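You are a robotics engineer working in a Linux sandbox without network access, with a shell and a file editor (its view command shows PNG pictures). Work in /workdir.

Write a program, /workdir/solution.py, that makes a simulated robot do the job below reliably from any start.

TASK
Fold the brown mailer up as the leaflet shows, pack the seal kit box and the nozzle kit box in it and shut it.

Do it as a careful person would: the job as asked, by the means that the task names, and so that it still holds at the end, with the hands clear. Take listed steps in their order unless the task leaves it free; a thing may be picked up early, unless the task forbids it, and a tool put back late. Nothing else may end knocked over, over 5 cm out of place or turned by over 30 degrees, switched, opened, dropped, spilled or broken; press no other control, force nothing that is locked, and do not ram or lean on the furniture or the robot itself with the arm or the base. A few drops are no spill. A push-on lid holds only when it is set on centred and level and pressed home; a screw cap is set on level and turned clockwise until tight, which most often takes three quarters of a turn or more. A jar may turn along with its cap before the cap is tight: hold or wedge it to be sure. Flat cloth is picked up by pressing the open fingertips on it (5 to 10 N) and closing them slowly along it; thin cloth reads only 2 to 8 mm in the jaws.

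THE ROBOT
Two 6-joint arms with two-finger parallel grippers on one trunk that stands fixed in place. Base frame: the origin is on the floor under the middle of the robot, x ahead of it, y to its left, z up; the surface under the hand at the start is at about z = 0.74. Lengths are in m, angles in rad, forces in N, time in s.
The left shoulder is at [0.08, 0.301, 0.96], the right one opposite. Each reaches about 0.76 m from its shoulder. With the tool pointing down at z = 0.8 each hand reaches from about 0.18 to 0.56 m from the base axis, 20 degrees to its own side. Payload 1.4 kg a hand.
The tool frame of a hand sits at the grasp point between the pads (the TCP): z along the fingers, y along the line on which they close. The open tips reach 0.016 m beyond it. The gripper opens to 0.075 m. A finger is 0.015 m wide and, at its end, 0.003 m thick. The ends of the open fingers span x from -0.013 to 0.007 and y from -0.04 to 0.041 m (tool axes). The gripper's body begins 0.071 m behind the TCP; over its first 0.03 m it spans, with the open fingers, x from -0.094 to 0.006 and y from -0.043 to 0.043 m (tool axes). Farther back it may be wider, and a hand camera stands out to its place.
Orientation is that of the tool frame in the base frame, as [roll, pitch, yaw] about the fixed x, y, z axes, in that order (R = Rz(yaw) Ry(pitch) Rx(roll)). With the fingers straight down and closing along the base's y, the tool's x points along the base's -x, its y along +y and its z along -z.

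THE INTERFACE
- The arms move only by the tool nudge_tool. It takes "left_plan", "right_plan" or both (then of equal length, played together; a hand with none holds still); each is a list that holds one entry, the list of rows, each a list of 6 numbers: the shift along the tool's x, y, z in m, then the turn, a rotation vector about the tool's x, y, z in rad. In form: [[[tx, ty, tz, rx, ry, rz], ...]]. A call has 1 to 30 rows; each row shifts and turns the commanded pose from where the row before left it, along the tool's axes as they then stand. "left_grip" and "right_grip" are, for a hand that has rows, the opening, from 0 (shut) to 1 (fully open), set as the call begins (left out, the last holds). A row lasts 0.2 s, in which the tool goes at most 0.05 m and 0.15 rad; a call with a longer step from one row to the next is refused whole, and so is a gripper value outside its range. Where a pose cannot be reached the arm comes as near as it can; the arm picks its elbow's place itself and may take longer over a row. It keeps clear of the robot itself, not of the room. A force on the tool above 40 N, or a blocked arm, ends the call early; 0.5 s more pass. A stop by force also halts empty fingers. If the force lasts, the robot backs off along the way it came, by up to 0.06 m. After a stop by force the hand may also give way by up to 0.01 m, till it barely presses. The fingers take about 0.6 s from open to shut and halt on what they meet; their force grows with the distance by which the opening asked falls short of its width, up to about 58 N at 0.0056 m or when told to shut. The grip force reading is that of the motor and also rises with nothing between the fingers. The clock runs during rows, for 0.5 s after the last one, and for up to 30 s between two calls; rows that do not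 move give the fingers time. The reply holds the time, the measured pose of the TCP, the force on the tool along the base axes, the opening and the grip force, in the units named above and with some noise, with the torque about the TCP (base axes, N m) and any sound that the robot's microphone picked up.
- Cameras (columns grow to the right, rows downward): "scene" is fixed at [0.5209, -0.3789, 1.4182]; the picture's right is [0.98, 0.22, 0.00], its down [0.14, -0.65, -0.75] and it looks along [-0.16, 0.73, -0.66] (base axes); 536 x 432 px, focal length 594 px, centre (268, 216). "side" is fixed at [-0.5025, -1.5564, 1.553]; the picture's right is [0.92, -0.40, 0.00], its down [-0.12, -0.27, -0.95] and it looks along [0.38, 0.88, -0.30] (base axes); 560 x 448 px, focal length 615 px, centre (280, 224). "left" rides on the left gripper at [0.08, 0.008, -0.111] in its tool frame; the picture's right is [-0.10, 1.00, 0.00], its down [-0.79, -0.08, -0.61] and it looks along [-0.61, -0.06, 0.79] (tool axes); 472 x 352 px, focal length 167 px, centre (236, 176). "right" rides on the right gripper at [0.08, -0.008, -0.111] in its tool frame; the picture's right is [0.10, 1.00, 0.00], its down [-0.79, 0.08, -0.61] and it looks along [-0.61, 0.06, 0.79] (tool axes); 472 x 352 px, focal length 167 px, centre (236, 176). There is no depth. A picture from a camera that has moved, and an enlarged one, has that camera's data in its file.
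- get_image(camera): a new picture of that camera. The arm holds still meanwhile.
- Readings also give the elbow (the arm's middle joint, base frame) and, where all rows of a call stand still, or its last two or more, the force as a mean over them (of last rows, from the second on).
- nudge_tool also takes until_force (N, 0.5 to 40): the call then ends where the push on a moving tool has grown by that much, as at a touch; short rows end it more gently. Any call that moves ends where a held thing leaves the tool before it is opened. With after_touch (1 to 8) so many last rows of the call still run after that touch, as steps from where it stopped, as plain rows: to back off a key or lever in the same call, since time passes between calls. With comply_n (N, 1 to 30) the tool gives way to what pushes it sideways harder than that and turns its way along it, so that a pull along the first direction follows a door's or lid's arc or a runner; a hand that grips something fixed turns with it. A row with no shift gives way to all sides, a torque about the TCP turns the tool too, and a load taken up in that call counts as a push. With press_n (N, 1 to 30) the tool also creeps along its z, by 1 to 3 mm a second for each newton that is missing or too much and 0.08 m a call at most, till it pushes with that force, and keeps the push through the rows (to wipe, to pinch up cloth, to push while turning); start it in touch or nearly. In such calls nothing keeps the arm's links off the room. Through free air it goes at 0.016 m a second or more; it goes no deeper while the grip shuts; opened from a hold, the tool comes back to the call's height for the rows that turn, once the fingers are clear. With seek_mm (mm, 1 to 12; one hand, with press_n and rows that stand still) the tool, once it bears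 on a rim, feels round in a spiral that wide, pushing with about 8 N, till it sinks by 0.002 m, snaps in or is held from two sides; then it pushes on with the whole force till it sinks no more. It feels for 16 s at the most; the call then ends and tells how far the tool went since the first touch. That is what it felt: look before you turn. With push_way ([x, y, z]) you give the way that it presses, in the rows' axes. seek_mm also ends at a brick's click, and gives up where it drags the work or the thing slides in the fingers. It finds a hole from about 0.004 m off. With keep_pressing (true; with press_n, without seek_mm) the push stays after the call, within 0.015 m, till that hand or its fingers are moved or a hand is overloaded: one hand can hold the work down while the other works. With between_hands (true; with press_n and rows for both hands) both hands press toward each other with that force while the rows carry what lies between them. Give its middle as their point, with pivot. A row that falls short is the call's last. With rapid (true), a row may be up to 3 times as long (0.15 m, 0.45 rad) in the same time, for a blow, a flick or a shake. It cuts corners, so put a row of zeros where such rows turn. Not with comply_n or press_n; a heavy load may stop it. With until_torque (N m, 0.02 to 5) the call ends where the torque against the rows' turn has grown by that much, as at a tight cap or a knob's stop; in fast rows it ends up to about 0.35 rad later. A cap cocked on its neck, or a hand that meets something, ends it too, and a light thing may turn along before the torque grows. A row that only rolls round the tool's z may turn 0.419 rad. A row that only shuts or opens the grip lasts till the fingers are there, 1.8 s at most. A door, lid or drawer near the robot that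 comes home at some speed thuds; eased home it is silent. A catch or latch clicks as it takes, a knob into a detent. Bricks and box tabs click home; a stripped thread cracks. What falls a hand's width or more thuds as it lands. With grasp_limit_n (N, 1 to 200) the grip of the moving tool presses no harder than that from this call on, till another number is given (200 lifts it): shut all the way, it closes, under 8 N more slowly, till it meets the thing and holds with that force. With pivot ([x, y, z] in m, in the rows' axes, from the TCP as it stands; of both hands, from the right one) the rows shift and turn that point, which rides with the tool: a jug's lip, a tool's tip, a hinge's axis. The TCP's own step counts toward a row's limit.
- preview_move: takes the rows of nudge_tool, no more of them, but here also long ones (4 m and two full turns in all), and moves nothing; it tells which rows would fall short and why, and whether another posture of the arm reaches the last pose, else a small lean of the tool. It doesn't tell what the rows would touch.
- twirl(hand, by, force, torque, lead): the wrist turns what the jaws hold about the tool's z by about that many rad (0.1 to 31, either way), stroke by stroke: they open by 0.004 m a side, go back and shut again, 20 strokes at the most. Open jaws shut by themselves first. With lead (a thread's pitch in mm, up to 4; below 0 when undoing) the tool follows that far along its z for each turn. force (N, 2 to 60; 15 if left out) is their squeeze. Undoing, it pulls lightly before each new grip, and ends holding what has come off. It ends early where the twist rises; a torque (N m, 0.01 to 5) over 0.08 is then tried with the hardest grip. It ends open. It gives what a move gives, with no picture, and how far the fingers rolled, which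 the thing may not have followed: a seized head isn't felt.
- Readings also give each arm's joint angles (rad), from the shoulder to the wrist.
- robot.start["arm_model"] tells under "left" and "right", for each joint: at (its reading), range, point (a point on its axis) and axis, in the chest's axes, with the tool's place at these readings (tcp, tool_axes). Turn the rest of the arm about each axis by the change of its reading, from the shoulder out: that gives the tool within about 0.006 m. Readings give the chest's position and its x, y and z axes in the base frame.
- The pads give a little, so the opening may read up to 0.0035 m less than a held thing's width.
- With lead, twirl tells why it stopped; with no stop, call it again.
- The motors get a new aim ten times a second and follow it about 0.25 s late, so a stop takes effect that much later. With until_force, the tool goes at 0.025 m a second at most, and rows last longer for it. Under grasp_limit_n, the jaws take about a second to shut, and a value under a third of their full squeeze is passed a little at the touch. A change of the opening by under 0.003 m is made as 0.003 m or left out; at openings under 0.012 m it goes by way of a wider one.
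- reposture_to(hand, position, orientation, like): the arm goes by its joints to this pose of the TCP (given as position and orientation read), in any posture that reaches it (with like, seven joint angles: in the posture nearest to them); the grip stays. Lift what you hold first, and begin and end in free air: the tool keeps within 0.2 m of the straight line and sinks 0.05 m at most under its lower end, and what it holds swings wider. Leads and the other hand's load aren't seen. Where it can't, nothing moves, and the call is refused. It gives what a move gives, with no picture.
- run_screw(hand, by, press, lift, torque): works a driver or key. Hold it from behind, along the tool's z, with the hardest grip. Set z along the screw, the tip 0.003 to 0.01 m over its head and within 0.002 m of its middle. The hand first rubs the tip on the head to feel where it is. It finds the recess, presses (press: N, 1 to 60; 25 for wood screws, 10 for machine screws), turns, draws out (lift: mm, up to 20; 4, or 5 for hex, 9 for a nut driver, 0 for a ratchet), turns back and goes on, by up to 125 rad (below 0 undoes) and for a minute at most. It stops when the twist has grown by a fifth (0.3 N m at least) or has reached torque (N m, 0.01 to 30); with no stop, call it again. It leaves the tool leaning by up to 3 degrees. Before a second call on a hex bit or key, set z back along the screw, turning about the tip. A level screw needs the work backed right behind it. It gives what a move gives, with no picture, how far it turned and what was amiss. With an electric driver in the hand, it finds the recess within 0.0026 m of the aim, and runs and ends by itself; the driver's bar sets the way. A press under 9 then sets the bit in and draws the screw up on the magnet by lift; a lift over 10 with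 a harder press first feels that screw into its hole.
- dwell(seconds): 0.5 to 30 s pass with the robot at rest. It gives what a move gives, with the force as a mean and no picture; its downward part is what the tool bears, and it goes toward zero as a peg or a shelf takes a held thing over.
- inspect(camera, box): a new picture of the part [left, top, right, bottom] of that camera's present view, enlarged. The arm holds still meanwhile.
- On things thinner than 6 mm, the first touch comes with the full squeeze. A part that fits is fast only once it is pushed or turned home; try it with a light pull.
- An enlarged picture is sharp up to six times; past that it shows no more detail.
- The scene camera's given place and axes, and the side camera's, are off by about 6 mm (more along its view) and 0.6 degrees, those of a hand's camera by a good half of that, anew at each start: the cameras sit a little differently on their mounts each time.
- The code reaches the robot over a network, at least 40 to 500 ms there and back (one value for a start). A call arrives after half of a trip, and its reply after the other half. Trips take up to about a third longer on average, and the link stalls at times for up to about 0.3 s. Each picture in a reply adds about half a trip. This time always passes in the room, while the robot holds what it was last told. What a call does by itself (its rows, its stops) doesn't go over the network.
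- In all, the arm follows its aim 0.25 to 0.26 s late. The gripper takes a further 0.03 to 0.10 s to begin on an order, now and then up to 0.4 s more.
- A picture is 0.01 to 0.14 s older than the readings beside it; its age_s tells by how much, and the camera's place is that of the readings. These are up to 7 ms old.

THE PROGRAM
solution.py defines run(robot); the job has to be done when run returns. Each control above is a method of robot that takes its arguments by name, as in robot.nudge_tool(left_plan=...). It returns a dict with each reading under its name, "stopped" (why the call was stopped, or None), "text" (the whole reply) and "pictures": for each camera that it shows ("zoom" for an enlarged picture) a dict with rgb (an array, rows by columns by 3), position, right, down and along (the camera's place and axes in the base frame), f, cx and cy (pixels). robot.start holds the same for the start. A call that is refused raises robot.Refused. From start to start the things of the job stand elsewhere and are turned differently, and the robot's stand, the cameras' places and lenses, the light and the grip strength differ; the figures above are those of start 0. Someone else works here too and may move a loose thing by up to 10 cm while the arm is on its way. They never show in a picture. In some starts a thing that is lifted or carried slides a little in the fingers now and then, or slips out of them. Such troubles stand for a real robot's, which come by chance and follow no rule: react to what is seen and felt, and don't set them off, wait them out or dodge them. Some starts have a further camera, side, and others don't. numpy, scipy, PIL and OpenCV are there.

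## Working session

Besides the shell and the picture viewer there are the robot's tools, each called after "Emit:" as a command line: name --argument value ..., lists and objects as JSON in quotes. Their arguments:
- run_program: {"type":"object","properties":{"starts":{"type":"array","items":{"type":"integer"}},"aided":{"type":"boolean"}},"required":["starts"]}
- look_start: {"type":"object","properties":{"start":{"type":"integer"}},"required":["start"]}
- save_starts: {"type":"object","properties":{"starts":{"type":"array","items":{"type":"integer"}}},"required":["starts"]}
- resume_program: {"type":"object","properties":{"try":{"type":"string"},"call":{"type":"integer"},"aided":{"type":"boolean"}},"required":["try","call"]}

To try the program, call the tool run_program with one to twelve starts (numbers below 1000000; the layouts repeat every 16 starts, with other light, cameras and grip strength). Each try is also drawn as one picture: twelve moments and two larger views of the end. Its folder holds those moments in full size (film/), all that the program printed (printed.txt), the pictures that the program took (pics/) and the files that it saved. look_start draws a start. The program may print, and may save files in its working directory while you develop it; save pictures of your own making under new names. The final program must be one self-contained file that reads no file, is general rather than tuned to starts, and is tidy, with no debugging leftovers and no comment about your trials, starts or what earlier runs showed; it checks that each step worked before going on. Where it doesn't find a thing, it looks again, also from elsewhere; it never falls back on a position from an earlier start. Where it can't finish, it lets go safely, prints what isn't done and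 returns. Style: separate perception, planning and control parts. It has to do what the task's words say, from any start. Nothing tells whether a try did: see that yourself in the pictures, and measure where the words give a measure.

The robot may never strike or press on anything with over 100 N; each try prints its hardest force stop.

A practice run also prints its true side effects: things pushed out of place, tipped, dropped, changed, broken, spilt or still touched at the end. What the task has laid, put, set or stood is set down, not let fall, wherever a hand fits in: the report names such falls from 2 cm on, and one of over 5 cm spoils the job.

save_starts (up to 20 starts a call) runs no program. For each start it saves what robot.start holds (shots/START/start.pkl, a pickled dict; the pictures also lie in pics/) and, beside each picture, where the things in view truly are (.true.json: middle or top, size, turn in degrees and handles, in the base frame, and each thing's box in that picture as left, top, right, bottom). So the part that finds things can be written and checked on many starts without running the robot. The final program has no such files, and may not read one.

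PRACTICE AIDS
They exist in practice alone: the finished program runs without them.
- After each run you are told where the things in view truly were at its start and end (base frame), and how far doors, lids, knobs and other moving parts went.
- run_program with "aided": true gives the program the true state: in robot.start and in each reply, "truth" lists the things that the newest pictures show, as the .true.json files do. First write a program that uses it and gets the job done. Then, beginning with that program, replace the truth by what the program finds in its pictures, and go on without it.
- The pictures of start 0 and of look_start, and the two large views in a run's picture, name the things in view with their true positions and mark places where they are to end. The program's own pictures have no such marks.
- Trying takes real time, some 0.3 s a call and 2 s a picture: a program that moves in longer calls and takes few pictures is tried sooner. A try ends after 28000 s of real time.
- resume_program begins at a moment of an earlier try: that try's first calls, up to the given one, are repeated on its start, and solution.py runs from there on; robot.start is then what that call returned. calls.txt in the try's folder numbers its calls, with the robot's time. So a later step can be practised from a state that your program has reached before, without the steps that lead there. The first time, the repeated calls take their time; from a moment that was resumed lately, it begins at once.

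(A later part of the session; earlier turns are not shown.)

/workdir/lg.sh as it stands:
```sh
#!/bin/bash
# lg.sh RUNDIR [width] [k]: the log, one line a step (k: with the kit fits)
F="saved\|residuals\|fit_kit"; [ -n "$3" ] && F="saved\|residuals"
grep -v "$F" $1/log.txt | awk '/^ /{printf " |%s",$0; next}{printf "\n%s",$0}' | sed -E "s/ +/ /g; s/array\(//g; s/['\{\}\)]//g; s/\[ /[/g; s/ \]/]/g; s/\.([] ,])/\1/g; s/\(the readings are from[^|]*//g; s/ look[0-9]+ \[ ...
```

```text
truly, parts that move: brown mailer right wall top turns from 90 (shut) to 0 (open) degrees: -0 at the start, -0 to 1.2 on the way, 0.9 at the end; brown mailer right front ear turns from 90 (shut) to 0 (open) degrees: -0 at the start, -24.2 to 160.2 on the way, 94.8 at the end; brown mailer right outer wall turns from 90 (shut) to 0 (open) degrees: -0 at the start, -0.1 to 51.6 on the way, 21.5 at the end; brown mailer right inner wall turns from 90 (shut) to 0 (open) degrees: -0 at the start, -0 to 0.2 on the way, 0.2 at the end; brown mailer right back ear turns from 90 (shut) to 0 (open) degrees: 0 at the start, -23.1 to 158.8 on the way, 94 at the end; brown mailer front wall turns from 90 (shut) to 0 (open) degrees: 0 at the start, 0 to 146.8 on the way, 91.2 at the end; brown mailer back wall turns from 90 (shut) to 0 (open) degrees: -0 at the start, -0.1 to 146.1 on the way, 88.8 at the end; brown mailer right lid wing turns from 90 (shut) to 0 (open) degrees: 0 at the start, 0 to 0.2 on the way, 0.2 at the end
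raising the tuck flap: the tuck flap did not come up

start 75: the program ran to its end; ended at 1888 s after 937 calls; force stops 0; side effects: none; picture: runs/091_start75/film.png
truly, at the start (base frame, m): brown mailer middle [0.449, -0.105, 0.741], turned -113.0 degrees; seal kit box middle [0.654, 0.118, 0.75], turned -130.0 degrees; brown mailer inside top [0.452, -0.107, 0.743], turned -113.0 degrees; nozzle kit box middle [0.352, -0.377, 0.75], turned -75.0 degrees; inlet valve middle [0.252, -0.441, 0.753], turned -135.0 degrees; port cap middle [0.168, -0.429, 0.751], turned -135.0 degrees; inlet valve middle [0.295, -0.483, 0.753], turned -110.0 degrees; port cap middle [0.124, -0.473, 0.751], turned -135.0 degrees; port cap middle [0.211, -0.385, 0.751], turned -135.0 degrees; inlet valve middle [0.337, -0.525, 0.753], turned -85.0 degrees; port cap middle [0.08, -0.517, 0.751], turned -135.0 degrees; port cap middle [0.036, -0.561, 0.751], turned -135.0 degrees; outlet valve middle [0.047, -0.646, 0.753], turned -135.0 degrees; leaflet middle [0.411, -0.733, 0.873], turned -135.0 degrees; port cap middle [-0.008, -0.605, 0.751], turned -135.0 degrees; outlet valve middle [0.132, -0.73, 0.753], turned -85.0 degrees
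truly, at the end (base frame, m): brown mailer middle [0.373, -0.144, 0.741], turned -62.0 degrees; seal kit box middle [0.366, -0.141, 0.753], turned 117.0 degrees; inlet valve middle [0.337, -0.525, 0.753], turned -85.0 degrees; inlet valve middle [0.295, -0.483, 0.753], turned -110.0 degrees; inlet valve middle [0.252, -0.441, 0.753], turned -135.0 degrees; port cap middle [0.211, -0.385, 0.751], turned -135.0 degrees; leaflet middle [0.411, -0.733, 0.873], turned -135.0 degrees; port cap middle [0.168, -0.429, 0.751], turned -135.0 degrees; port cap middle [0.124, -0.473, 0.751], turned -135.0 degrees; brown mailer right wall top middle [0.412, -0.219, 0.805], turned to 88.5 degrees (shut 90.0, open 0.0); brown mailer right outer wall middle [0.414, -0.222, 0.773], turned to 89.6 degrees (shut 90.0, open 0.0); port cap middle [0.08, -0.517, 0.751], turned -135.0 degrees; brown mailer right inner wall middle [0.41, -0.216, 0.774], turned to 90.9 degrees (shut 90.0, open 0.0); brown mailer right back ear middle [0.437, -0.206, 0.771], turned to 89.5 degrees (shut 90.0, open 0.0); brown mailer front wall middle [0.327, -0.168, 0.773], turned to 89.2 degrees (shut 90.0, open 0.0); port cap middle [0.036, -0.561, 0.751], turned -135.0 degrees
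truly, parts that move: brown mailer right inner wall turns from 90 (shut) to 0 (open) degrees: -0 at the start, -0.1 to 108.9 on the way, 90.9 at the end; brown mailer right wall top turns from 90 (shut) to 0 (open) degrees: -0 at the start, -0.1 to 99 on the way, 88.5 at the end; brown mailer right outer wall turns from 90 (shut) to 0 (open) degrees: -0 at the start, -0.1 to 90.4 on the way, 89.6 at the end; brown mailer right back ear turns from 90 (shut) to 0 (open) degrees: 0 at the start, -20.8 to 153.8 on the way, 89.5 at the end; brown mailer right lid wing turns from 90 (shut) to 0 (open) degrees: 0 at the start, 0 to 157.8 on the way, 94.1 at the end; brown mailer left front ear turns from 90 (shut) to 0 (open) degrees: -0 at the start, -25.9 to 160.9 on the way, 89.4 at the end; brown mailer left inner wall turns from 90 (shut) to 0 (open) degrees: -0 at the start, -0 to 113.3 on the way, 95.3 at the end; brown mailer left wall top turns from 90 (shut) to 0 (open) degrees: -0 at the start, -0.1 to 98.2 on the way, 84 at the end
raising the front flap: the front flap did not come up
raising the tuck flap: the tuck flap did not come up

start 77: the program ran to its end; ended at 1513 s after 782 calls; force stops 1, the hardest at 40 N; side effects: none; picture: runs/091_start77/film.png
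truly, at the start (base frame, m): brown mailer middle [0.456, -0.078, 0.741], turned -127.0 degrees; seal kit box middle [0.73, -0.025, 0.75], turned -105.0 degrees; brown mailer inside top [0.459, -0.08, 0.743], turned -127.0 degrees; nozzle kit box middle [0.389, -0.31, 0.75], turned 76.0 degrees; brown mailer right inner wall middle [0.343, -0.229, 0.741], turned to -0.0 degrees (shut 90.0, open 0.0); brown mailer right wall top middle [0.364, -0.202, 0.741], turned to -0.0 degrees (shut 90.0, open 0.0); brown mailer right outer wall middle [0.384, -0.174, 0.741], turned to -0.0 degrees (shut 90.0, open 0.0); brown mailer right front ear middle [0.327, -0.115, 0.741], turned to -0.0 degrees (shut 90.0, open 0.0); port cap middle [0.211, -0.315, 0.751], turned -135.0 degrees; brown mailer right back ear middle [0.457, -0.213, 0.741], turned to 0.0 degrees (shut 90.0, open 0.0); inlet valve middle [0.252, -0.37, 0.753], turned -135.0 degrees; inlet valve middle [0.295, -0.412, 0.753], turned -110.0 degrees; port cap middle [0.168, -0.359, 0.751], turned -135.0 degrees; brown mailer right lid wing middle [0.528, -0.256, 0.741], turned to 0.0 degrees (shut 90.0, open 0.0); brown mailer front wall middle [0.39, -0.028, 0.741], turned to 0.0 degrees (shut 90.0, open 0.0); inlet valve middle [0.337, -0.455, 0.753], turned -85.0 degrees
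truly, at the end (base frame, m): brown mailer middle [0.521, 0.09, 0.741], turned -121.0 degrees; seal kit box middle [0.704, -0.039, 0.75], turned -104.0 degrees; brown mailer inside top [0.524, 0.088, 0.743], turned -121.0 degrees; nozzle kit box middle [0.39, -0.311, 0.75], turned 74.0 degrees; brown mailer right lid wing middle [0.513, -0.022, 0.854], turned to 0.2 degrees (shut 90.0, open 0.0); inlet valve middle [0.295, -0.412, 0.753], turned -110.0 degrees; inlet valve middle [0.337, -0.455, 0.753], turned -85.0 degrees; inlet valve middle [0.252, -0.37, 0.753], turned -135.0 degrees; leaflet middle [0.731, -0.335, 0.873], turned -135.0 degrees; port cap middle [0.211, -0.315, 0.751], turned -135.0 degrees; brown mailer right wall top middle [0.477, 0.017, 0.804], turned to 94.6 degrees (shut 90.0, open 0.0); brown mailer right back ear middle [0.502, 0.002, 0.772], turned to 89.4 degrees (shut 90.0, open 0.0); brown mailer right outer wall middle [0.476, 0.014, 0.773], turned to 89.6 degrees (shut 90.0, open 0.0); port cap middle [0.168, -0.359, 0.751], turned -135.0 degrees; brown mailer right inner wall middle [0.479, 0.02, 0.773], turned to 84.7 degrees (shut 90.0, open 0.0); brown mailer tuck flap middle [0.561, 0.066, 0.932], turned to 0.7 degrees (shut 90.0, open 0.0)
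truly, parts that move: brown mailer right inner wall turns from 90 (shut) to 0 (open) degrees: -0 at the start, -0 to 110.1 on the way, 84.7 at the end; brown mailer right wall top turns from 90 (shut) to 0 (open) degrees: -0 at the start, -0 to 98.3 on the way, 94.6 at the end; brown mailer right outer wall turns from 90 (shut) to 0 (open) degrees: -0 at the start, -0 to 90.4 on the way, 89.6 at the end; brown mailer right front ear turns from 90 (shut) to 0 (open) degrees: -0 at the start, -25.8 to 158.5 on the way, 89.5 at the end; brown mailer right back ear turns from 90 (shut) to 0 (open) degrees: 0 at the start, -21.7 to 153 on the way, 89.4 at the end; brown mailer right lid wing turns from 90 (shut) to 0 (open) degrees: 0 at the start, 0 to 0.2 on the way, 0.2 at the end; brown mailer front wall turns from 90 (shut) to 0 (open) degrees: 0 at the start, 0 to 147.4 on the way, 89.9 at the end; brown mailer left front ear turns from 90 (shut) to 0 (open) degrees: -0 at the start, -25.8 to 158.6 on the way, 89.4 at the end
raising the tuck flap: the tuck flap did not come up
drawing the seal kit box nearer: a move ended early: stopped in row 9 (right hand): the force on the tool passed its limit at 40 N (the readings are from after the stop); the commanded pose is now the measured one

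start 79: the program ran to its end; ended at 1850 s after 908 calls; force stops 0; side effects: none; picture: runs/091_start79/film.png
truly, at the start (base frame, m): brown mailer middle [0.471, -0.102, 0.741], turned -106.0 degrees; seal kit box middle [0.745, 0.119, 0.75], turned 130.0 degrees; brown mailer inside top [0.475, -0.103, 0.743], turned -106.0 degrees; nozzle kit box middle [0.462, -0.394, 0.75], turned 1.0 degrees; brown mailer right front ear middle [0.364, -0.184, 0.741], turned to -0.0 degrees (shut 90.0, open 0.0); brown mailer right wall top middle [0.429, -0.251, 0.741], turned to -0.0 degrees (shut 90.0, open 0.0); brown mailer right inner wall middle [0.42, -0.284, 0.741], turned to -0.0 degrees (shut 90.0, open 0.0); port cap middle [0.247, -0.35, 0.751], turned -135.0 degrees; brown mailer right outer wall middle [0.439, -0.218, 0.741], turned to -0.0 degrees (shut 90.0, open 0.0); inlet valve middle [0.288, -0.405, 0.753], turned -135.0 degrees; brown mailer front wall middle [0.392, -0.08, 0.741], turned to 0.0 degrees (shut 90.0, open 0.0); port cap middle [0.203, -0.394, 0.751], turned -135.0 degrees; brown mailer right back ear middle [0.521, -0.228, 0.741], turned to 0.0 degrees (shut 90.0, open 0.0); inlet valve middle [0.33, -0.448, 0.753], turned -110.0 degrees; port cap middle [0.159, -0.438, 0.751], turned -135.0 degrees; inlet valve middle [0.373, -0.49, 0.753], turned -85.0 degrees
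truly, at the end (base frame, m): brown mailer middle [0.418, -0.242, 0.741], turned -88.0 degrees; seal kit box middle [0.696, 0.056, 0.75], turned 128.0 degrees; brown mailer inside top [0.421, -0.241, 0.743], turned -88.0 degrees; nozzle kit box middle [0.462, -0.394, 0.75], turned 1.0 degrees; leaflet middle [0.446, -0.698, 0.873], turned -135.0 degrees; inlet valve middle [0.373, -0.49, 0.753], turned -85.0 degrees; brown mailer left lid wing middle [0.462, -0.14, 0.854], turned to 0.2 degrees (shut 90.0, open 0.0); inlet valve middle [0.33, -0.448, 0.753], turned -110.0 degrees; outlet valve middle [0.168, -0.695, 0.753], turned -85.0 degrees; brown mailer left wall top middle [0.414, -0.156, 0.804], turned to 91.4 degrees (shut 90.0, open 0.0); outlet valve middle [0.125, -0.653, 0.753], turned -110.0 degrees; inlet valve middle [0.288, -0.405, 0.753], turned -135.0 degrees; brown mailer left outer wall middle [0.414, -0.153, 0.773], turned to 89.6 degrees (shut 90.0, open 0.0); brown mailer left front ear middle [0.385, -0.158, 0.772], turned to 89.4 degrees (shut 90.0, open 0.0); brown mailer right lid wing middle [0.47, -0.34, 0.854], turned to 0.2 degrees (shut 90.0, open 0.0); brown mailer left inner wall middle [0.414, -0.16, 0.774], turned to 87.9 degrees (shut 90.0, open 0.0)
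truly, parts that move: brown mailer right front ear turns from 90 (shut) to 0 (open) degrees: -0 at the start, -19 to 155.1 on the way, 89.4 at the end; brown mailer right wall top turns from 90 (shut) to 0 (open) degrees: -0 at the start, -0.1 to 99.2 on the way, 87.2 at the end; brown mailer right inner wall turns from 90 (shut) to 0 (open) degrees: -0 at the start, -0 to 110.7 on the way, 92.2 at the end; brown mailer right outer wall turns from 90 (shut) to 0 (open) degrees: -0 at the start, -0.1 to 90.4 on the way, 89.6 at the end; brown mailer front wall turns from 90 (shut) to 0 (open) degrees: 0 at the start, 0 to 144.9 on the way, 89.6 at the end; brown mailer right back ear turns from 90 (shut) to 0 (open) degrees: 0 at the start, -23.7 to 155.7 on the way, 89.4 at the end; brown mailer right lid wing turns from 90 (shut) to 0 (open) degrees: 0 at the start, 0 to 0.3 on the way, 0.2 at the end; brown mailer left front ear turns from 90 (shut) to 0 (open) degrees: -0 at the start, -19 to 154.6 on the way, 89.4 at the end
raising the front flap: the front flap did not come up
raising the tuck flap: the tuck flap did not come up
raising the tuck flap: the tuck flap did not come up
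raising the tuck flap: the tuck flap did not come up
raising the tuck flap: the tuck flap did not come up
drawing the seal kit box nearer: a move ended early: stopped in row 11 (left hand): the arm was blocked (hand on something outside); the commanded pose is now the measured one
drawing the seal kit box nearer: the seal kit box has been moved
drawing the seal kit box nearer: the seal kit box has been moved
drawing the seal kit box nearer: the seal kit box has been moved
```

```bash
cd /workdir; for s in 64 65 66 67 68 69 70 72 73 75 77 79; do echo "== $s $(grep -c STEP runs/091_start$s/log.txt) $(grep 'ABORT\|END\|FINISHED' runs/091_start$s/log.txt | tr '\n' ' ' | cut -c1-250)"; done; for s in 67 77 79; do echo == $s; ./lg.sh runs/091_start$s 330 | grep -A30 "drawing" | head -22; done
```

```text
== 64 30 FINISHED END lt=91 
== 65 31 FINISHED END back=91 lfe=89 rbe=90 rw=89 rt=87 
== 66 30 FINISHED END lt=92 
== 67 30 ABORT drawing the seal kit box nearer did not work 
== 68 15 ABORT the mailer is not in sight 
== 69 14 ABORT creasing the front wall did not work 
== 70 30 FINISHED END rbe=90 ro=90 rt=88 ri=91 
== 72 36 FINISHED END lfe=90 lbe=90 lw=93 lo=90 lt=91 li=89 rfe=89 
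== 73 19 ABORT rolling in the right side wall did not work 
== 75 34 FINISHED END rw=94 ro=90 rt=88 ri=91 
== 77 31 ABORT drawing the seal kit box nearer did not work 
== 79 33 ABORT drawing the seal kit box nearer did not work 
== 67
STEP locking the right side wall right 0.2 at=[-5.1 2.3 0] | [566] pressed R err[-0.6 -5.4 -6.5] w0.0 | @573 ag=0.95/733 dM=[0.3 -0.2 0.2] rfe=90 rbe=90 rt-5 ri+5 | places 7739 7739 tried 1 rough 0.0 best 2.64 drawing the seal kit box nearer
MOVE [431.3 -40.3 -100.9] [431.3 -40.3 -100.9]
STEP drawing the seal kit box nearer left 2.6 at=[6 -1.1 0] kit=[674 38.1 740] | [581] pressed L err[-1.3 -3 -3] w0.0 dM=[-0.9 -0.1 0.1] lt=88 | [583] dragged L err[-3.2 -12.6 -21.9] w0.0 dM=[-0.9 -0.1 0.1] lt=88 | @588 ag=0.95/733 dM=[-0.1 0.1 -0] rt-5 ri+5
STEP drawing the seal kit box nearer left 2.6 at=[6 -1.1 0] kit=[673.5 38.3 740] | [597] pressed L err[-0.4 -4.3 -3] w0.0 dM=[-0.8 -0.1 0.1] lt=88 | [599] dragged L err[-1.8 -11.9 -21.5] w0.0 dM=[-0.8 -0.1 0.1] lt=88 | @604 ag=0.95/732 dM=[-0 -0 -0] rt-5 ri+5 | places 7739 7739 tried 1 rough 0.0 best 2.62 drawing the seal kit bo
MOVE [431.3 -40.2 -100.9] [431.3 -40.2 -100.9]
STEP drawing the seal kit box nearer left 2.6 at=[6 -1.1 0] kit=[673.5 38 740] | [613] pressed L err[-1.1 -2.7 -2.7] w0.0 dM=[-0.8 -0.1 0.1] lt=88 | [615] dragged L err[-2.1 -12.1 -21.4] w0.0 dM=[-0.8 -0.1 0.1] lt=88 | @620 ag=0.95/729 dM=[-0 -0.1 0] rt-5 ri+5
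STEP drawing the seal kit box nearer left 2.6 at=[6 -1.1 0] kit=[673.3 37.6 740] | [629] pressed L err[0.8 -3.9 -2.5] w0.0 dM=[-0.8 -0 0.1] lt=88 | [631] dragged L err[-1.8 -12.1 -21] w0.0 dM=[-0.8 -0 0.1] lt=88 | @636 ag=0.95/731 dM=[0 0.1 -0] rt-5 ri+5
STEP drawing the seal kit box nearer left 2.6 at=[6 -1.1 0] kit=[673.7 37.6 740] | [645] pressed L err[-1.1 -3.7 -2.8] w0.0 dM=[-0.8 -0.2 0.1] lt=88 | [647] dragged L err[-2.9 -12.9 -21.6] w0.0 dM=[-0.8 -0.2 0.1] lt=88 | @652 ag=0.96/734 dM=[-0 -0.1 0] rt-5 ri+5 | places 7739 7739 tried 1 rough 0.0 best 2.62 drawing the seal kit
MOVE [431.3 -40.2 -100.9] [431.3 -40.2 -100.9]
STEP drawing the seal kit box nearer left 2.6 at=[6 -1.1 0] kit=[673.4 37.7 740] | [661] pressed L err[-0.1 -4.2 -2.8] w0.0 dM=[-0.8 -0.1 0.1] lt=88 | ! 662 stopped in row 9 (left hand: the force on the tool passed its limit at 40 N 
TROUBLE a move ended early: stopped in row 9 (left hand: the force on the tool passed its limit at 40 N | [663] trouble L err[0 0 0] w0.0 dM=[-0.8 -0.1 0.1] lt=88 | settled left 14.4 2.27 | @670 ag=0.95/731 dM=[-0 0 0] rt-5 ri+5
STEP drawing the seal kit box nearer left 2.9 at=[6 -2.3 0] kit=[674.9 33.9 740] | [678] pressed L err[-1.9 -2.9 -2.6] w0.0 dM=[-0.8 -0.1 0.1] lt=88 | [680] dragged L err[-2.7 -12.1 -20.8] w0.0 dM=[-0.8 -0.1 0.1] lt=88 | @685 ag=0.95/733 dM=[-0 0 0] rt-5 ri+5
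STEP drawing the seal kit box nearer left 2.8 at=[6 -2.3 0] kit=[673.9 34.6 740] | [694] pressed L err[-1.7 -5.8 -2.8] w0.0 dM=[-0.7 -0.1 0.1] lt=88 | [696] dragged L err[-2.4 -13.5 -20.7] w0.0 dM=[-0.7 -0.1 0.1] lt=88 | @701 ag=0.95/731 dM=[-0 -0.1 -0] rt-5 ri+5 | places 7742 7742 tried 1 rough 0.0 best 2.81 drawing the seal ki
MOVE [431.3 -40.2 -100.9] [431.3 -40.2 -100.9]
STEP drawing the seal kit box nearer left 2.8 at=[6 -2.3 0] kit=[673.8 34.8 740] | [710] pressed L err[-2.6 -2.8 -2.3] w0.0 dM=[-0.7 -0.1 0.1] lt=88 | ! 711 stopped in row 9 (left hand: the force on the tool passed its limit at 40 N 
TROUBLE a move ended early: stopped in row 9 (left hand: the force on the tool passed its limit at 40 N | [712] trouble L err[0 0 0] w0.0 dM=[-0.7 -0.1 0.1] lt=88 | settled left 14.67 2.48 | @719 ag=0.95/732 dM=[0 0.1 -0] rt-5 ri+5
ABORT drawing the seal kit box nearer did not work
took 1506.26

== 77
STEP locking the right side wall right 0.2 at=[-5.1 2.3 0] | [590] pressed R err[-2.6 -5.5 -6.4] w0.0 | @597 ag=0.94/771 dM=[0.3 -0.4 0.1] front=90 rfe=90 rbe=90 lt-4 rt-5 | places 4505 4505 tried 21 rough 0.0 best 5.32 drawing the seal kit box nearer
MOVE [512.9 2.9 -91.8] [520 100 -120]
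STEP moving the mailer left 0.4 x=-28.0 flip=-1.0 pitch=-15.0 | [606] part L err[4.1 0.2 4.4] w2.6 | [607] part L err[3.8 -0 3.9] w2.6 | @617 ag=0.89/865 dM=[5.3 2.2 0] rt-5 ri+5
STEP drawing the seal kit box nearer right 3.2 at=[6 2.3 0] kit=[728.5 -19.9 740] | [625] pressed R err[3.6 -1.1 -3.2] w0.0 dM=[-0.3 -0 -0.4] tuck=1 li=85 rt=95 ri=85 | [627] dragged R err[7.6 -7.9 -22.1] w0.0 dM=[-0.2 -0.2 -0.2] tuck=1 li=85 rt=95 ri=85 | @632 ag=0.89/830 dM=[0.2 0.1 -0.1] tuck+4 rt-5 ri+5
STEP drawing the seal kit box nearer right 2.7 at=[6 2.3 0] kit=[716.4 -25.6 740] | [642] pressed R err[4.1 -2.1 -3.3] w0.0 dM=[-0.5 -0.1 -0.3] tuck=1 li=85 rt=95 ri=85 | [644] dragged R err[9.8 -7.5 -21.6] w0.0 dM=[-0.4 -0.3 -0.2] tuck=1 li=85 rt=95 ri=85 | @649 ag=0.89/830 dM=[-0 -0 0] tuck+4 rt-5 ri+5 | places 4499 4499 tried
MOVE [519.2 94.1 -120.1] [519.2 94.1 -120.1]
STEP drawing the seal kit box nearer right 2.8 at=[6 2.3 0] kit=[716.6 -25.5 740] | [659] pressed R err[4.7 -1.3 -3.1] w0.0 dM=[-0.5 -0.1 -0.3] tuck=1 li=85 rt=95 ri=85 | ! 660 stopped in row 9 (right hand: the force on the tool passed its limit at 40 N 
TROUBLE a move ended early: stopped in row 9 (right hand: the force on the tool passed its limit at 40 N | [661] trouble R err[0 0 0] w0.0 dM=[-0.4 -0.1 -0.2] tuck=1 li=85 rt=95 ri=85 | settled right 15.53 2.49 | @668 ag=0.90/840 dM=[0 -0.1 -0] tuck+5 rt-5 ri+5
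STEP drawing the seal kit box nearer right 3.2 at=[6 -2.3 0] kit=[716.6 -25.5 740] | settled right 8.94 0.52 | [679] pressed R err[1.6 -1.4 -2.8] w0.0 dM=[-0.5 -0 -0.3] tuck=1 li=85 rt=95 ri=85 | [681] dragged R err[3.2 -10.7 -21.9] w0.0 dM=[-0.4 -0.2 -0.1] tuck=1 li=85 rt=95 ri=85 | @687 ag=0.89/851 dM=[-0 0.2 0.1] tuck+4 rt-5 
STEP drawing the seal kit box nearer right 2.8 at=[6 2.3 0] kit=[703 -32.7 740] | [698] pressed R err[4 -2.3 -2.5] w0.0 dM=[-0.5 -0.2 -0.4] tuck=1 li=85 rt=95 ri=85 | [700] dragged R err[7.8 -9.8 -21.1] w0.0 dM=[-0.4 -0.3 -0.2] tuck=1 li=85 rt=95 ri=85 | @705 ag=0.89/860 dM=[-0.1 -0.2 -0] tuck+4 rt-5 ri+5 | places 4499 4499 trie
MOVE [519.1 94.3 -120] [519.1 94.3 -120]
STEP drawing the seal kit box nearer right 2.8 at=[6 2.3 0] kit=[703.1 -32.6 740] | [716] pressed R err[4.9 -1.6 -2.3] w0.0 dM=[-0.4 0 -0.4] tuck=1 li=85 rt=95 ri=85 | [718] dragged R err[9.3 -9.4 -21.3] w0.0 dM=[-0.3 -0.1 -0.2] tuck=1 li=85 rt=95 ri=85 | @723 ag=0.89/827 dM=[0.2 0.1 -0.1] tuck+5 rt-5 ri+5
STEP drawing the seal kit box nearer right 2.8 at=[6 2.3 0] kit=[703 -33 740] | [734] pressed R err[3.2 -1.8 -2.4] w0.0 dM=[-0.6 -0.1 -0.3] tuck=1 li=85 rt=95 ri=85 | [736] dragged R err[9.6 -9.8 -21.1] w0.0 dM=[-0.4 -0.2 -0.2] tuck=1 li=85 rt=95 ri=85 | @741 ag=0.89/827 dM=[0.1 -0.1 -0] tuck+5 rt-5 ri+5
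STEP drawing the seal kit box nearer right 2.8 at=[6 2.3 0] kit=[702.4 -33.3 740] | [752] pressed R err[4 -0.8 -2.2] w0.0 dM=[-0.6 -0 -0.3] tuck=1 li=85 rt=95 ri=85 | [754] dragged R err[8.9 -8.7 -21.2] w0.0 dM=[-0.5 -0.2 -0.1] tuck=1 li=85 rt=95 ri=85 | @759 ag=0.89/828 dM=[-0.1 0.1 0] tuck+4 rt-5 ri+5 | places 4499 4499 tried 
MOVE [519.2 94.1 -120.1] [519.2 94.1 -120.1]
STEP drawing the seal kit box nearer right 2.8 at=[6 2.3 0] kit=[702.4 -33.8 740] | settled right 10.32 0.58 | [770] pressed R err[1.1 -1.4 -2.6] w0.0 dM=[-0.6 -0.1 -0.3] tuck=1 li=85 rt=95 ri=85 | [772] dragged R err[4.6 -8.3 -20.9] w0.0 dM=[-0.4 -0.3 -0.1] tuck=1 li=85 rt=95 ri=85 | settled right 12.53 0.71 | @777 ag=0.89/827 
ABORT drawing the seal kit box nearer did not work
took 1908.65

== 79
STEP locking the right side wall right 0.2 at=[5.1 2.3 0] | [650] pressed R err[2.3 -10.5 -7.3] w0.0 | @657 ag=0.94/817 dM=[0.5 0.3 0.3] | places 4828 4828 tried 21 rough 0.0 best 5.89 drawing the seal kit box nearer
MOVE [404.6 -143.2 -99.6] [400 -260 -90]
STEP moving the mailer right 0.1 x=-28.0 flip=1.0 pitch=0.0 | [667] part R err[-3.9 2.6 3.4] w2.7 | [668] part R err[-2.7 2 3.6] w2.7 | @679 ag=0.95/652 dM=[-2.5 2 0.3] 
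STEP drawing the seal kit box nearer left 3.8 at=[-2.7 -2.3 0] kit=[741.7 90.5 740] | [688] pressed L err[-2 -2.1 -3.2] w0.0 dM=[0.4 0.9 -0.4] rt=87 | [690] dragged L err[-9.7 -8.7 -20.9] w0.0 dM=[-0.2 0.6 -0] li=88 | @695 ag=0.94/633 dM=[-0.4 0.1 0] 
STEP drawing the seal kit box nearer left 3.8 at=[-2.7 -2.3 0] kit=[742.2 90.1 740] | ! 706 stopped in row 11 (left hand: the arm was blocked (hand on something outside; the commanded pose is now the measured one
TROUBLE a move ended early: stopped in row 11 (left hand: the arm was blocked (hand on something outside; the commanded pose is now the measured one | [707] trouble L err[0 0 0] w0.0 R err[0 0 0] w25.6 dM=[0.7 0.8 -0.4] rt=87 | @714 ag=0.94/633 dM=[0.1 -0 -0] | places 4828 4828 tried 5 rough 0.0 best 3.98 drawing the seal kit bo
MOVE [402.1 -257.2 -89.7] [402.1 -257.2 -89.7]
STEP drawing the seal kit box nearer left 4.0 at=[6 2.3 0] kit=[738.3 90.2 740] | [722] pressed L err[-3 -4.1 -2.4] w0.0 dM=[0.7 0.8 -0.4] rt=87 | [724] dragged L err[-10.1 -9.3 -20.4] w0.0 dM=[0.1 0.6 0] li=88 | @729 ag=0.93/629 dM=[-0.1 0.1 0] 
STEP drawing the seal kit box nearer left 4.3 at=[6 -2.3 0] kit=[722.6 37.4 740]
TROUBLE the seal kit box has been moved | [752] trouble L err[-0.3 -1.3 3.3] w0.0 dM=[0.7 0.7 -0.4] rt=87 | @758 ag=0.93/631 dM=[-0.1 0 -0] 
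STEP drawing the seal kit box nearer left 5.0 at=[6 2.3 0] kit=[752.2 54.7 740]
TROUBLE the seal kit box has been moved | [807] trouble L err[-0.1 0.4 6] w0.0 dM=[0.8 0.7 -0.3] rt=87 | @813 ag=0.94/631 dM=[-0 0 0] | places 4828 4828 tried 21 rough 0.0 best 5.47 drawing the seal kit box nearer
MOVE [402.2 -257 -89.7] [402.2 -257 -89.7]
STEP drawing the seal kit box nearer left 5.5 at=[0 -2.3 0] kit=[757.9 54.7 740]
TROUBLE the seal kit box has been moved | [848] trouble L err[0.4 0.4 5] w0.0 dM=[0.8 0.7 -0.4] rt=87 | @855 ag=0.93/632 dM=[0.2 -0.2 0] 
STEP drawing the seal kit box nearer left 3.3 at=[2.7 2.3 0] kit=[691.2 29 740] | [861] pressed L err[-2.6 -3 -2.4] w0.0 dM=[0.2 0.6 0] li=88 | [863] dragged L err[-9.9 -7.2 -20.7] w0.0 dM=[0.1 0.6 0] li=88 | @868 ag=0.93/630 dM=[-0.1 0.1 0] 
STEP drawing the seal kit box nearer left 3.3 at=[2.7 2.3 0] kit=[691 29.2 740] | [878] pressed L err[-2.5 -3.4 -2.5] w0.0 dM=[0.3 0.5 -0] li=88 | [880] dragged L err[-9.8 -6.9 -20.4] w0.0 dM=[0.2 0.5 0] li=88 | @885 ag=0.93/629 dM=[-0 -0 -0] | places 4828 4828 tried 1 rough 0.0 best 3.33 drawing the seal kit box nearer
MOVE [402.1 -257 -89.7] [402.1 -257 -89.7]
STEP drawing the seal kit box nearer left 3.3 at=[2.7 2.3 0] kit=[691 29.2 740] | [895] pressed L err[-1.7 -2.7 -2.3] w0.0 dM=[0.3 0.5 0] li=88 | [897] dragged L err[-9.6 -7.5 -20.8] w0.0 dM=[0.2 0.5 0] li=88 | @902 ag=0.94/633 dM=[0.1 0 0] 
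ABORT drawing the seal kit box nearer did not work
took 2251.83
```

```bash
cd /workdir; ls runs/091_start67 | tr '\n' ' ' | cut -c1-900; cat > w/sn.py <<'E'
import sys,cv2,glob,numpy as np
# sn.py RUN first count ncol
r,a,n,c=sys.argv[1],int(sys.argv[2]),int(sys.argv[3]),int(sys.argv[4])
fs=sorted(glob.glob(f'/workdir/runs/{r}/s[0-9]*.png'))[a:a+n]; ims=[cv2.imread(f) for f in fs]; ims+=[ims[0]*0]*(-len(ims)%c)
cv2.imwrite('/workdir/w/a.png',np.vstack([np.hstack(ims[i:i+c]) for i in range(0,len(ims),c)]))
E
python3 w/sn.py 091_start67 0 6 3; grep -n "def pins" -A 22 p/g_strokes.py
```

```text
00.st 01.st 02.st 03.st 04.st 05.st 06.st 07.st 08.st 09.st 10.st 11.st 12.st 13.st 14.st 15.st 16.st calls.txt film film.png log.txt look00.pkl look01.pkl look02.pkl look03.pkl look04.pkl look05.pkl look06.pkl look07.pkl look08.pkl look09.pkl look10.pkl look11.pkl look12.pkl look13.pkl look14.pkl look15.pkl look16.pkl look17.pkl look18.pkl look19.pkl look20.pkl look21.pkl look22.pkl look23.pkl look24.pkl look25.pkl look26.pkl look27.pkl look28.pkl look29.pkl look30.pkl look31.pkl look32.pkl look33.pkl look34.pkl look35.pkl look36.pkl look37.pkl look38.pkl look39.pkl look40.pkl look41.pkl look42.pkl look43.pkl look44.pkl look45.pkl look46.pkl look47.pkl look48.pkl look49.pkl look50.pkl look51.pkl look52.pkl look53.pkl look54.pkl look55.pkl look56.pkl look57.pkl look58.pkl look59.pkl look60.pkl look61.pkl look62.pkl look63.pkl look64.pkl look65.pkl look66.pkl look67.pkl look68.pkl look69.
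17:def pins(spots, states, most_lean=40):
18-    """Ways to press on something with the shut fingertips. Each spot is a point, with a cost for pressing there."""
19-    axes, lean = (values[::2] for values in attitudes(most_lean))
20-    spot, which = (values.astype(int) for values in grid(range(len(spots)), range(len(axes))))
21-    spots, axes = vec(*spots)[spot], axes[which]
22-    corner = -np.clip(axes[:, 2, :3] * 8, -1, 1) * (TIP_HALF_WIDTH, TIP_THICKNESS, 0)
23-    tools = pose(spots[:, :3], axes) @ pose(-corner)
24-    return Strokes(np.repeat(tools[:, None], len(states), 1), 0, states, spots[:, 3] + (lean[which] / 45) ** 2,
25-                   touched=("floor",) + tuple(f"{side} {name}" for side in SIDES for name in ("outer", "top", "inner")), notes={"at": corner})
26-
27-
28-def edge_grasps(notes, y, outward):
29-    """Hand poses that take a panel of the flat blank by its faces, over an edge that runs along x."""
30-    across = np.multiply.outer(notes["flip"], X)
31-    inward = np.broadcast_to(-outward * Y, across.shape)
32-    axes = np.stack([across, np.cross(inward, across), inward], -1)
33-    return pose(np.multiply.outer(notes["x"], X) + (0, y, BOARD / 2), axes) @ turn(Y, notes["pitch"])
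34-
35-
36-def side_panels(side):
37-    return tuple(f"{side} {name}" for name in ("outer", "top", "inner", "front ear", "back ear"))
38-
39-
```

View /workdir/w/a.png

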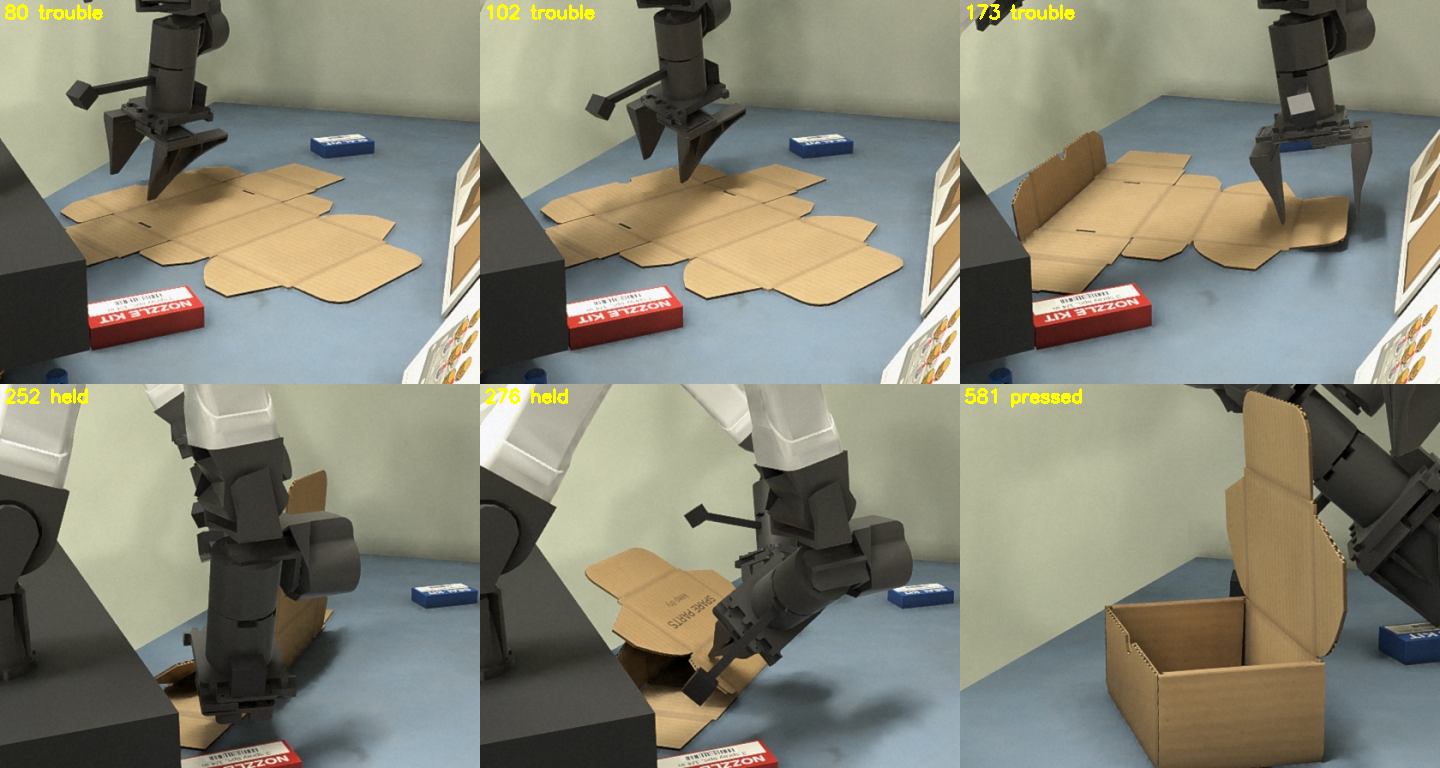

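```bash
cd /workdir; for s in 64 65 66 70 72 75; do echo == $s; ./lg.sh runs/091_start$s 2000 k | grep "STEP drawing" | sed -E 's/dM=\[[^]]*\][^|]*//g; s/fit_kit [a-z]+ kit box//g; s/ w0.0//g' | cut -c22-420; done; grep -n "def command_for" -B 22 -A 22 p/b_arm.py
```

```text
== 64
 kit box nearer left 0.2 at=[-6 1.6 0] kit=[220.5 574.9 740] |  [220.5 574.9 83] [57.1] |  [220.5 574.9 83] [] | [576] pressed L err[2.8 2.1 -2.8] | [578] dragged L err[2.9 5.7 -3.1] | [580] dragged L err[1.8 5.3 -3] | [582] dragged L err[1.4 4.2 -2.9] | @587 ag=0.94/764 |  [261 578.9 83] [55.2 95.4] |  [260.9 577.9 83] [97.7] | places 6716 6688 tried 20 rough 1.77 best 4.1 packing the seal kit b
le kit box nearer left 1.1 at=[0 -0 0] kit=[237.2 29.5 740] |  [237.2 29.5 36] [95.5 18.5] |  [237.2 29.5 36] [95.5] | [645] pressed L err[-0.4 -1.3 -1.7] | [647] dragged L err[2.5 -1.2 -1.7] | [649] dragged L err[3.9 -1.3 -1.7] | [651] dragged L err[5.4 -1.9 -1.9] | @657 ag=0.96/652 |  [259.5 -13.8 36] [94 94.1] |  [259.3 -15.2 36] [94.1 96.8] | places 6880 6857 tried 1 rough 1.14 best 1.24 pack
== 65
 kit box nearer left 2.4 at=[6 -2.3 0] kit=[717.9 73.4 740] |  [717.9 73.4 23.5] [1.7 0] |  [717.9 73.4 23.5] [] | [602] pressed L err[-1.4 -3.5 -3.3] | [604] dragged L err[-8.4 -10.5 -20.7] | @609 ag=0.89/650 |  [688.6 124.4 35.5] [92.2 26.9] |  [688.8 125.8 33.5] [97.2]
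 kit box nearer left 1.7 at=[5.4 -2.3 0] kit=[688.8 125.8 740] |  [688.8 125.8 37.5] [4.1 26.8] |  [688.8 125.8 37.5] [] | [617] pressed L err[-0.8 -3.9 -3.1] | [619] dragged L err[-1.9 -1 -2.7] | [621] dragged L err[-1.6 -2.4 -3.8] | [623] dragged L err[-1.3 -3.3 -3.7] | @628 ag=0.89/650 |  [512.2 148 33.5] [91.4 95.6] |  [513.3 146.3 33] [97.2 96.3] | places 5275 5257 tried 17 rough 3.67 best 4
== 66
== 70
 kit box nearer right 4.5 at=[6 2.3 0] kit=[733.8 -111.5 740] |  [734.6 -107.6 168] [10.4 85.6] |  [733.6 -107.4 168] [88.1] | [585] pressed R err[3.3 -3.2 -4.5] | [587] dragged R err[-1.1 -15.8 -22.6] | @592 ag=0.89/652 |  [656.7 -198.8 160] [0] |  [656.7 -198.8 160] [] |  [734 -113.3 169] [90.5] |  [733.4 -111.2 168] [98.5] |  [733.4 -111.2 168] [98.6] |  [733.4 -111.2 168] [98.6]
 kit box nearer right 4.5 at=[6 2.3 0] kit=[733.4 -111.2 740] |  [733.4 -111.2 168] [34.4 85.4] |  [731 -110.2 168] [90] | [605] pressed R err[4.5 -3 -4.8] | [607] dragged R err[0.8 -12 -22.3] | @613 ag=0.90/662 |  [653.7 -170 168] [0] |  [653.7 -170 168] [] |  [730.1 -112.6 169] [93.5] |  [732.1 -112.4 168] [98.5] |  [732.1 -112.4 168] [98.5] |  [732.1 -112.4 168] [98.5] | places 3272 3272 tried
 kit box nearer right 2.8 at=[6 2.3 0] kit=[732.1 -112.4 740] |  [732.1 -112.4 168] [44.5] |  [732.1 -112.4 168] [] | [649] pressed R err[4.2 -0.2 -5] | [651] dragged R err[14 -1.2 -22.6] | @657 ag=0.93/722 |  [709.1 -178.1 152] [95.5] |  [708.6 -177.9 154] [97.4]
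 kit box nearer right 2.2 at=[-1.8 2.3 0] kit=[708.6 -177.9 740] |  [703.9 -188.9 162] [-0.1] |  [703.9 -188.9 162] [] | [664] pressed R err[3.8 -3.1 -4.4] | [666] dragged R err[2.7 -2 -4.7] | [668] dragged R err[2 -0.8 -4.9] | [670] dragged R err[4.5 -1 -4.8] | @675 ag=0.93/723 |  [530.4 -254.3 154] [95.4 0 96] |  [530.6 -254.9 154.5] [97.3 95.4] | places 1431 1423 tried 1 rough 1.76 best 1.98 p
== 72
 kit box nearer left 5.1 at=[6 -2.3 0] kit=[740.3 33.2 740] |  [743.1 27.7 70.5] [6 79.3] |  [743.1 27.7 70.5] [79.3] | ! 610 stopped in row 11 (left hand: the arm was blocked (hand on something outside; the commanded pose is now the measured one
 kit box nearer left 3.7 at=[6 -2.3 0] kit=[728.4 108.6 740] |  [727.5 104.7 77.5] [4.1 69.1] |  [729.7 105.3 79.5] [74.1] | [626] pressed L err[-1.6 -4.2 -2.1] | [628] dragged L err[1.3 -12 -20.4] | settled left 8.73 0.88 | @633 ag=0.95/736 |  [730.5 108.5 79.5] [90.7 94.2] |  [728.5 108.8 77.5] [97.4 95.1] |  [728.5 108.8 77.5] [97.2] |  [727.5 109 77.5] [98.2] | places 6003 6003 tried 1 rough 
 kit box nearer left 3.8 at=[-2.7 -2.3 0] kit=[727.5 109 740] |  [727.5 109 77.5] [11.4] |  [727.5 109 77.5] [] | [641] pressed L err[-3.2 -2.8 -1.8] | [643] dragged L err[-0.9 -10.1 -20] | @648 ag=0.95/734 |  [725.4 108 77.5] [95 89.2] |  [726.7 109.2 77.5] [97.7 92.5] |  [726.7 109.2 77.5] [97.9] |  [726.2 109.3 77.5] [98.4]
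 kit box nearer left 3.6 at=[-2.7 -2.3 0] kit=[726.2 109.3 740] |  [726.2 109.3 77.5] [11.9] |  [726.2 109.3 77.5] [] | [656] pressed L err[-2.5 -3.1 -1.6] | [658] dragged L err[0 -10.4 -20.1] | @663 ag=0.95/735 |  [724.4 109.3 77.5] [95.6 90.5] |  [726 109.4 78] [98.5 94.3] |  [726 109.4 78] [98.3] |  [726 109.4 77.5] [98.3]
 kit box nearer left 3.6 at=[-2.7 -2.3 0] kit=[726 109.4 740] |  [726 109.4 77.5] [12.9] |  [726 109.4 77.5] [] | [671] pressed L err[-1.6 -2.7 -1.7] | [673] dragged L err[0.5 -10.5 -20.5] | @678 ag=0.95/738 |  [724.1 109.4 77.5] [97.6 93.7] |  [725.2 109.7 77.5] [97.5 96.9] |  [725.2 109.7 77.5] [96.9] |  [724.2 109.9 77.5] [98.3] | places 6003 6003 tried 1 rough 0.0 best 3.66 drawing the seal k
 kit box nearer left 3.7 at=[6 -2.3 0] kit=[724.2 109.9 740] |  [723.4 106 77.5] [1.3 71.6] |  [724.4 106.2 78] [75.8] | [687] pressed L err[-3.7 -3 -1.9] | [689] dragged L err[-0.3 -11.4 -20.1] | @694 ag=0.95/737 |  [723.4 109.5 78] [97.2 94.9] |  [724 109.9 78] [97.8 96.4] |  [724 109.9 78] [97.4] |  [723 110.1 78] [98.3]
 kit box nearer left 3.6 at=[6 -2.3 0] kit=[723 110.1 740] |  [726.1 105.4 78] [0.5 74.7] |  [725.1 105.6 78.5] [76.8] | [703] pressed L err[-3.3 -3.3 -1.7] | [705] dragged L err[-0.1 -11 -20.5] | @710 ag=0.95/738 |  [720.3 110.1 78.5] [93.6 93] |  [721.9 110.3 77.5] [98.2 96.4] |  [721.9 110.3 77.5] [98.4] |  [721.9 110.3 77.5] [98.4]
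 kit box nearer left 3.8 at=[6 -2.3 0] kit=[721.9 110.3 740] |  [721.9 110.3 77.5] [0.6 74.8] |  [723 108.5 79] [77] | [719] pressed L err[-3.4 -3.3 -2] | [721] dragged L err[-0.2 -11.9 -20.4] | @726 ag=0.95/735 |  [722.4 112.7 79] [90.1 95.8] |  [721 111 78] [97 93.1] |  [721 111 78] [97.5] |  [720.4 110.6 78] [98.2] | places 6003 6003 tried 1 rough 0.0 best 3.48 drawing the seal kit box nearer
 kit box nearer left 3.5 at=[-5.4 -2.3 0] kit=[720.4 110.6 740] |  [720.4 110.6 78] [6.8] |  [720.4 110.6 78] [] | [734] pressed L err[-2.8 -4 -1.9] | [736] dragged L err[0.7 -0.5 -1.4] | ! 737 stopped in row 11 (left hand: the arm was blocked; the commanded pose is now the measured one
== 75
 kit box nearer left 3.7 at=[6 -2.3 0] kit=[641.6 133.4 740] |  [645.7 140.3 59.5] [0 0] |  [645.7 140.3 59.5] [] | [704] pressed L err[-2.7 -5.1 -3.8] | [706] dragged L err[-1.9 -2.7 -4] | [708] dragged L err[-1.7 -2.2 -4.4] | [710] dragged L err[-2.3 -3.4 -3.9] | @715 ag=0.95/760 |  [587.3 134.1 51.5] [94.7 27.2] |  [586.5 134.7 51.5] [97.7] |  [586.5 134.7 51.5] [97.5 30.5] |  [586.5 134.7 51]
 kit box nearer left 3.1 at=[6 -2.3 0] kit=[586.5 134.7 740] |  [586.5 134.7 51] [6.9 29.1] |  [586.5 134.7 51] [] | [726] pressed L err[-2.2 -3.5 -2.9] | [728] dragged L err[-2.6 -7.7 -3.8] | [730] dragged L err[-2.6 -3.4 -3.7] | [732] dragged L err[-2.4 -6 -3.5] | @738 ag=0.95/759 |  [549 137.8 51] [94.6 85] |  [548.1 135.9 51] [97.6 84.7] |  [548.1 135.9 51] [97.6 84.5] |  [548.1 135.9 51] [97
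41-    fore = np.linalg.norm(FOREARM)
42-    bend = np.arccos(np.clip((out ** 2 + up ** 2 - UPPER_ARM ** 2 - fore ** 2) / (2 * UPPER_ARM * fore), -1, 1))
43-    q1 = np.arctan2(out, up) - np.arctan2(fore * np.sin(bend), UPPER_ARM + fore * np.cos(bend))
44-    q2 = bend + np.arctan2(FOREARM[2], FOREARM[0])
45-    return np.stack([s * swing, q1, q2, pitch + np.pi - q1 - q2, np.pi / 2 - s * lean, -s * roll], -1)
46-
47-
48-def joint_margin(q):
49-    """How far the joints are from their limits and the elbow from straight (rad; below 0: out of reach)."""
50-    return np.minimum(np.minimum(q - JOINT_LOW, JOINT_HIGH - q).min(-1), (q[..., 2] - .45) / 2)
51-
52-
53-def joint_axes(hand, q):
54-    """Directions of the six joint axes, a point on each, and the hand's pose."""
55-    s = MIRROR[hand]
56-    upper, fore, wrist, tool = links(hand, q)
57-    side = upper[..., :3, 1]
58-    axes = np.stack(np.broadcast_arrays(s * Z, side, side, side, -s * wrist[..., :3, 0], s * tool[..., :3, 2]), -2)
59-    points = np.stack(np.broadcast_arrays(SHOULDER[hand], place_of(upper), place_of(fore), apply(fore, FOREARM), *[place_of(wrist)] * 2), -2)
60-    return axes, points, tool
61-
62-
63:def command_for(hand, q, force, at=0 * Z, moment=0 * Z, effort=1.0):
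64-    """The joint angles to ask of the soft arm so that, at q, this point of the hand exerts this force and the hand this moment."""
65-    axes, points, tool = joint_axes(hand, q)
66-    lead = (np.cross(axes, apply(tool, at)[..., None, :] - points) @ force + axes @ moment) / JOINT_STIFFNESS
67-    distance, angle = apart(tool, forward(hand, q + lead))
68-    lead /= np.maximum(np.maximum(distance / MOST_LEAD[0], angle / MOST_LEAD[1]) / effort, 1)[..., None]
69-    return np.clip(q + lead, JOINT_LOW + (.02, .02, .3, .02, .02, .02), JOINT_HIGH - .02)
70-
71-
72-def gravity_torque(hand, q):
73-    """The joints' load in N m."""
74-    axes, o, tool = joint_axes(hand, q)
75-    masses = [(1.2, (o[1] + o[2]) / 2, 2), (1.0, (o[2] + o[3]) / 2, 3), (.45, (o[3] + o[4]) / 2, 4),
76-              (.4, o[4], 5), (.7, apply(tool, (-40, 0, -106)), 6)]
77-    torque = np.zeros(6)
78-    for mass, centre, carried_by in masses:
79-        lever = (centre - o[:carried_by]) / 1000
80-        torque[:carried_by] += 9.81 * mass * (lever[:, 0] * axes[:carried_by, 1] - lever[:, 1] * axes[:carried_by, 0])
81-    return torque
82-
83-
84-def finger_pieces():
85-    """A finger, its pad in the plane y = 0 and its back toward +y."""
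```

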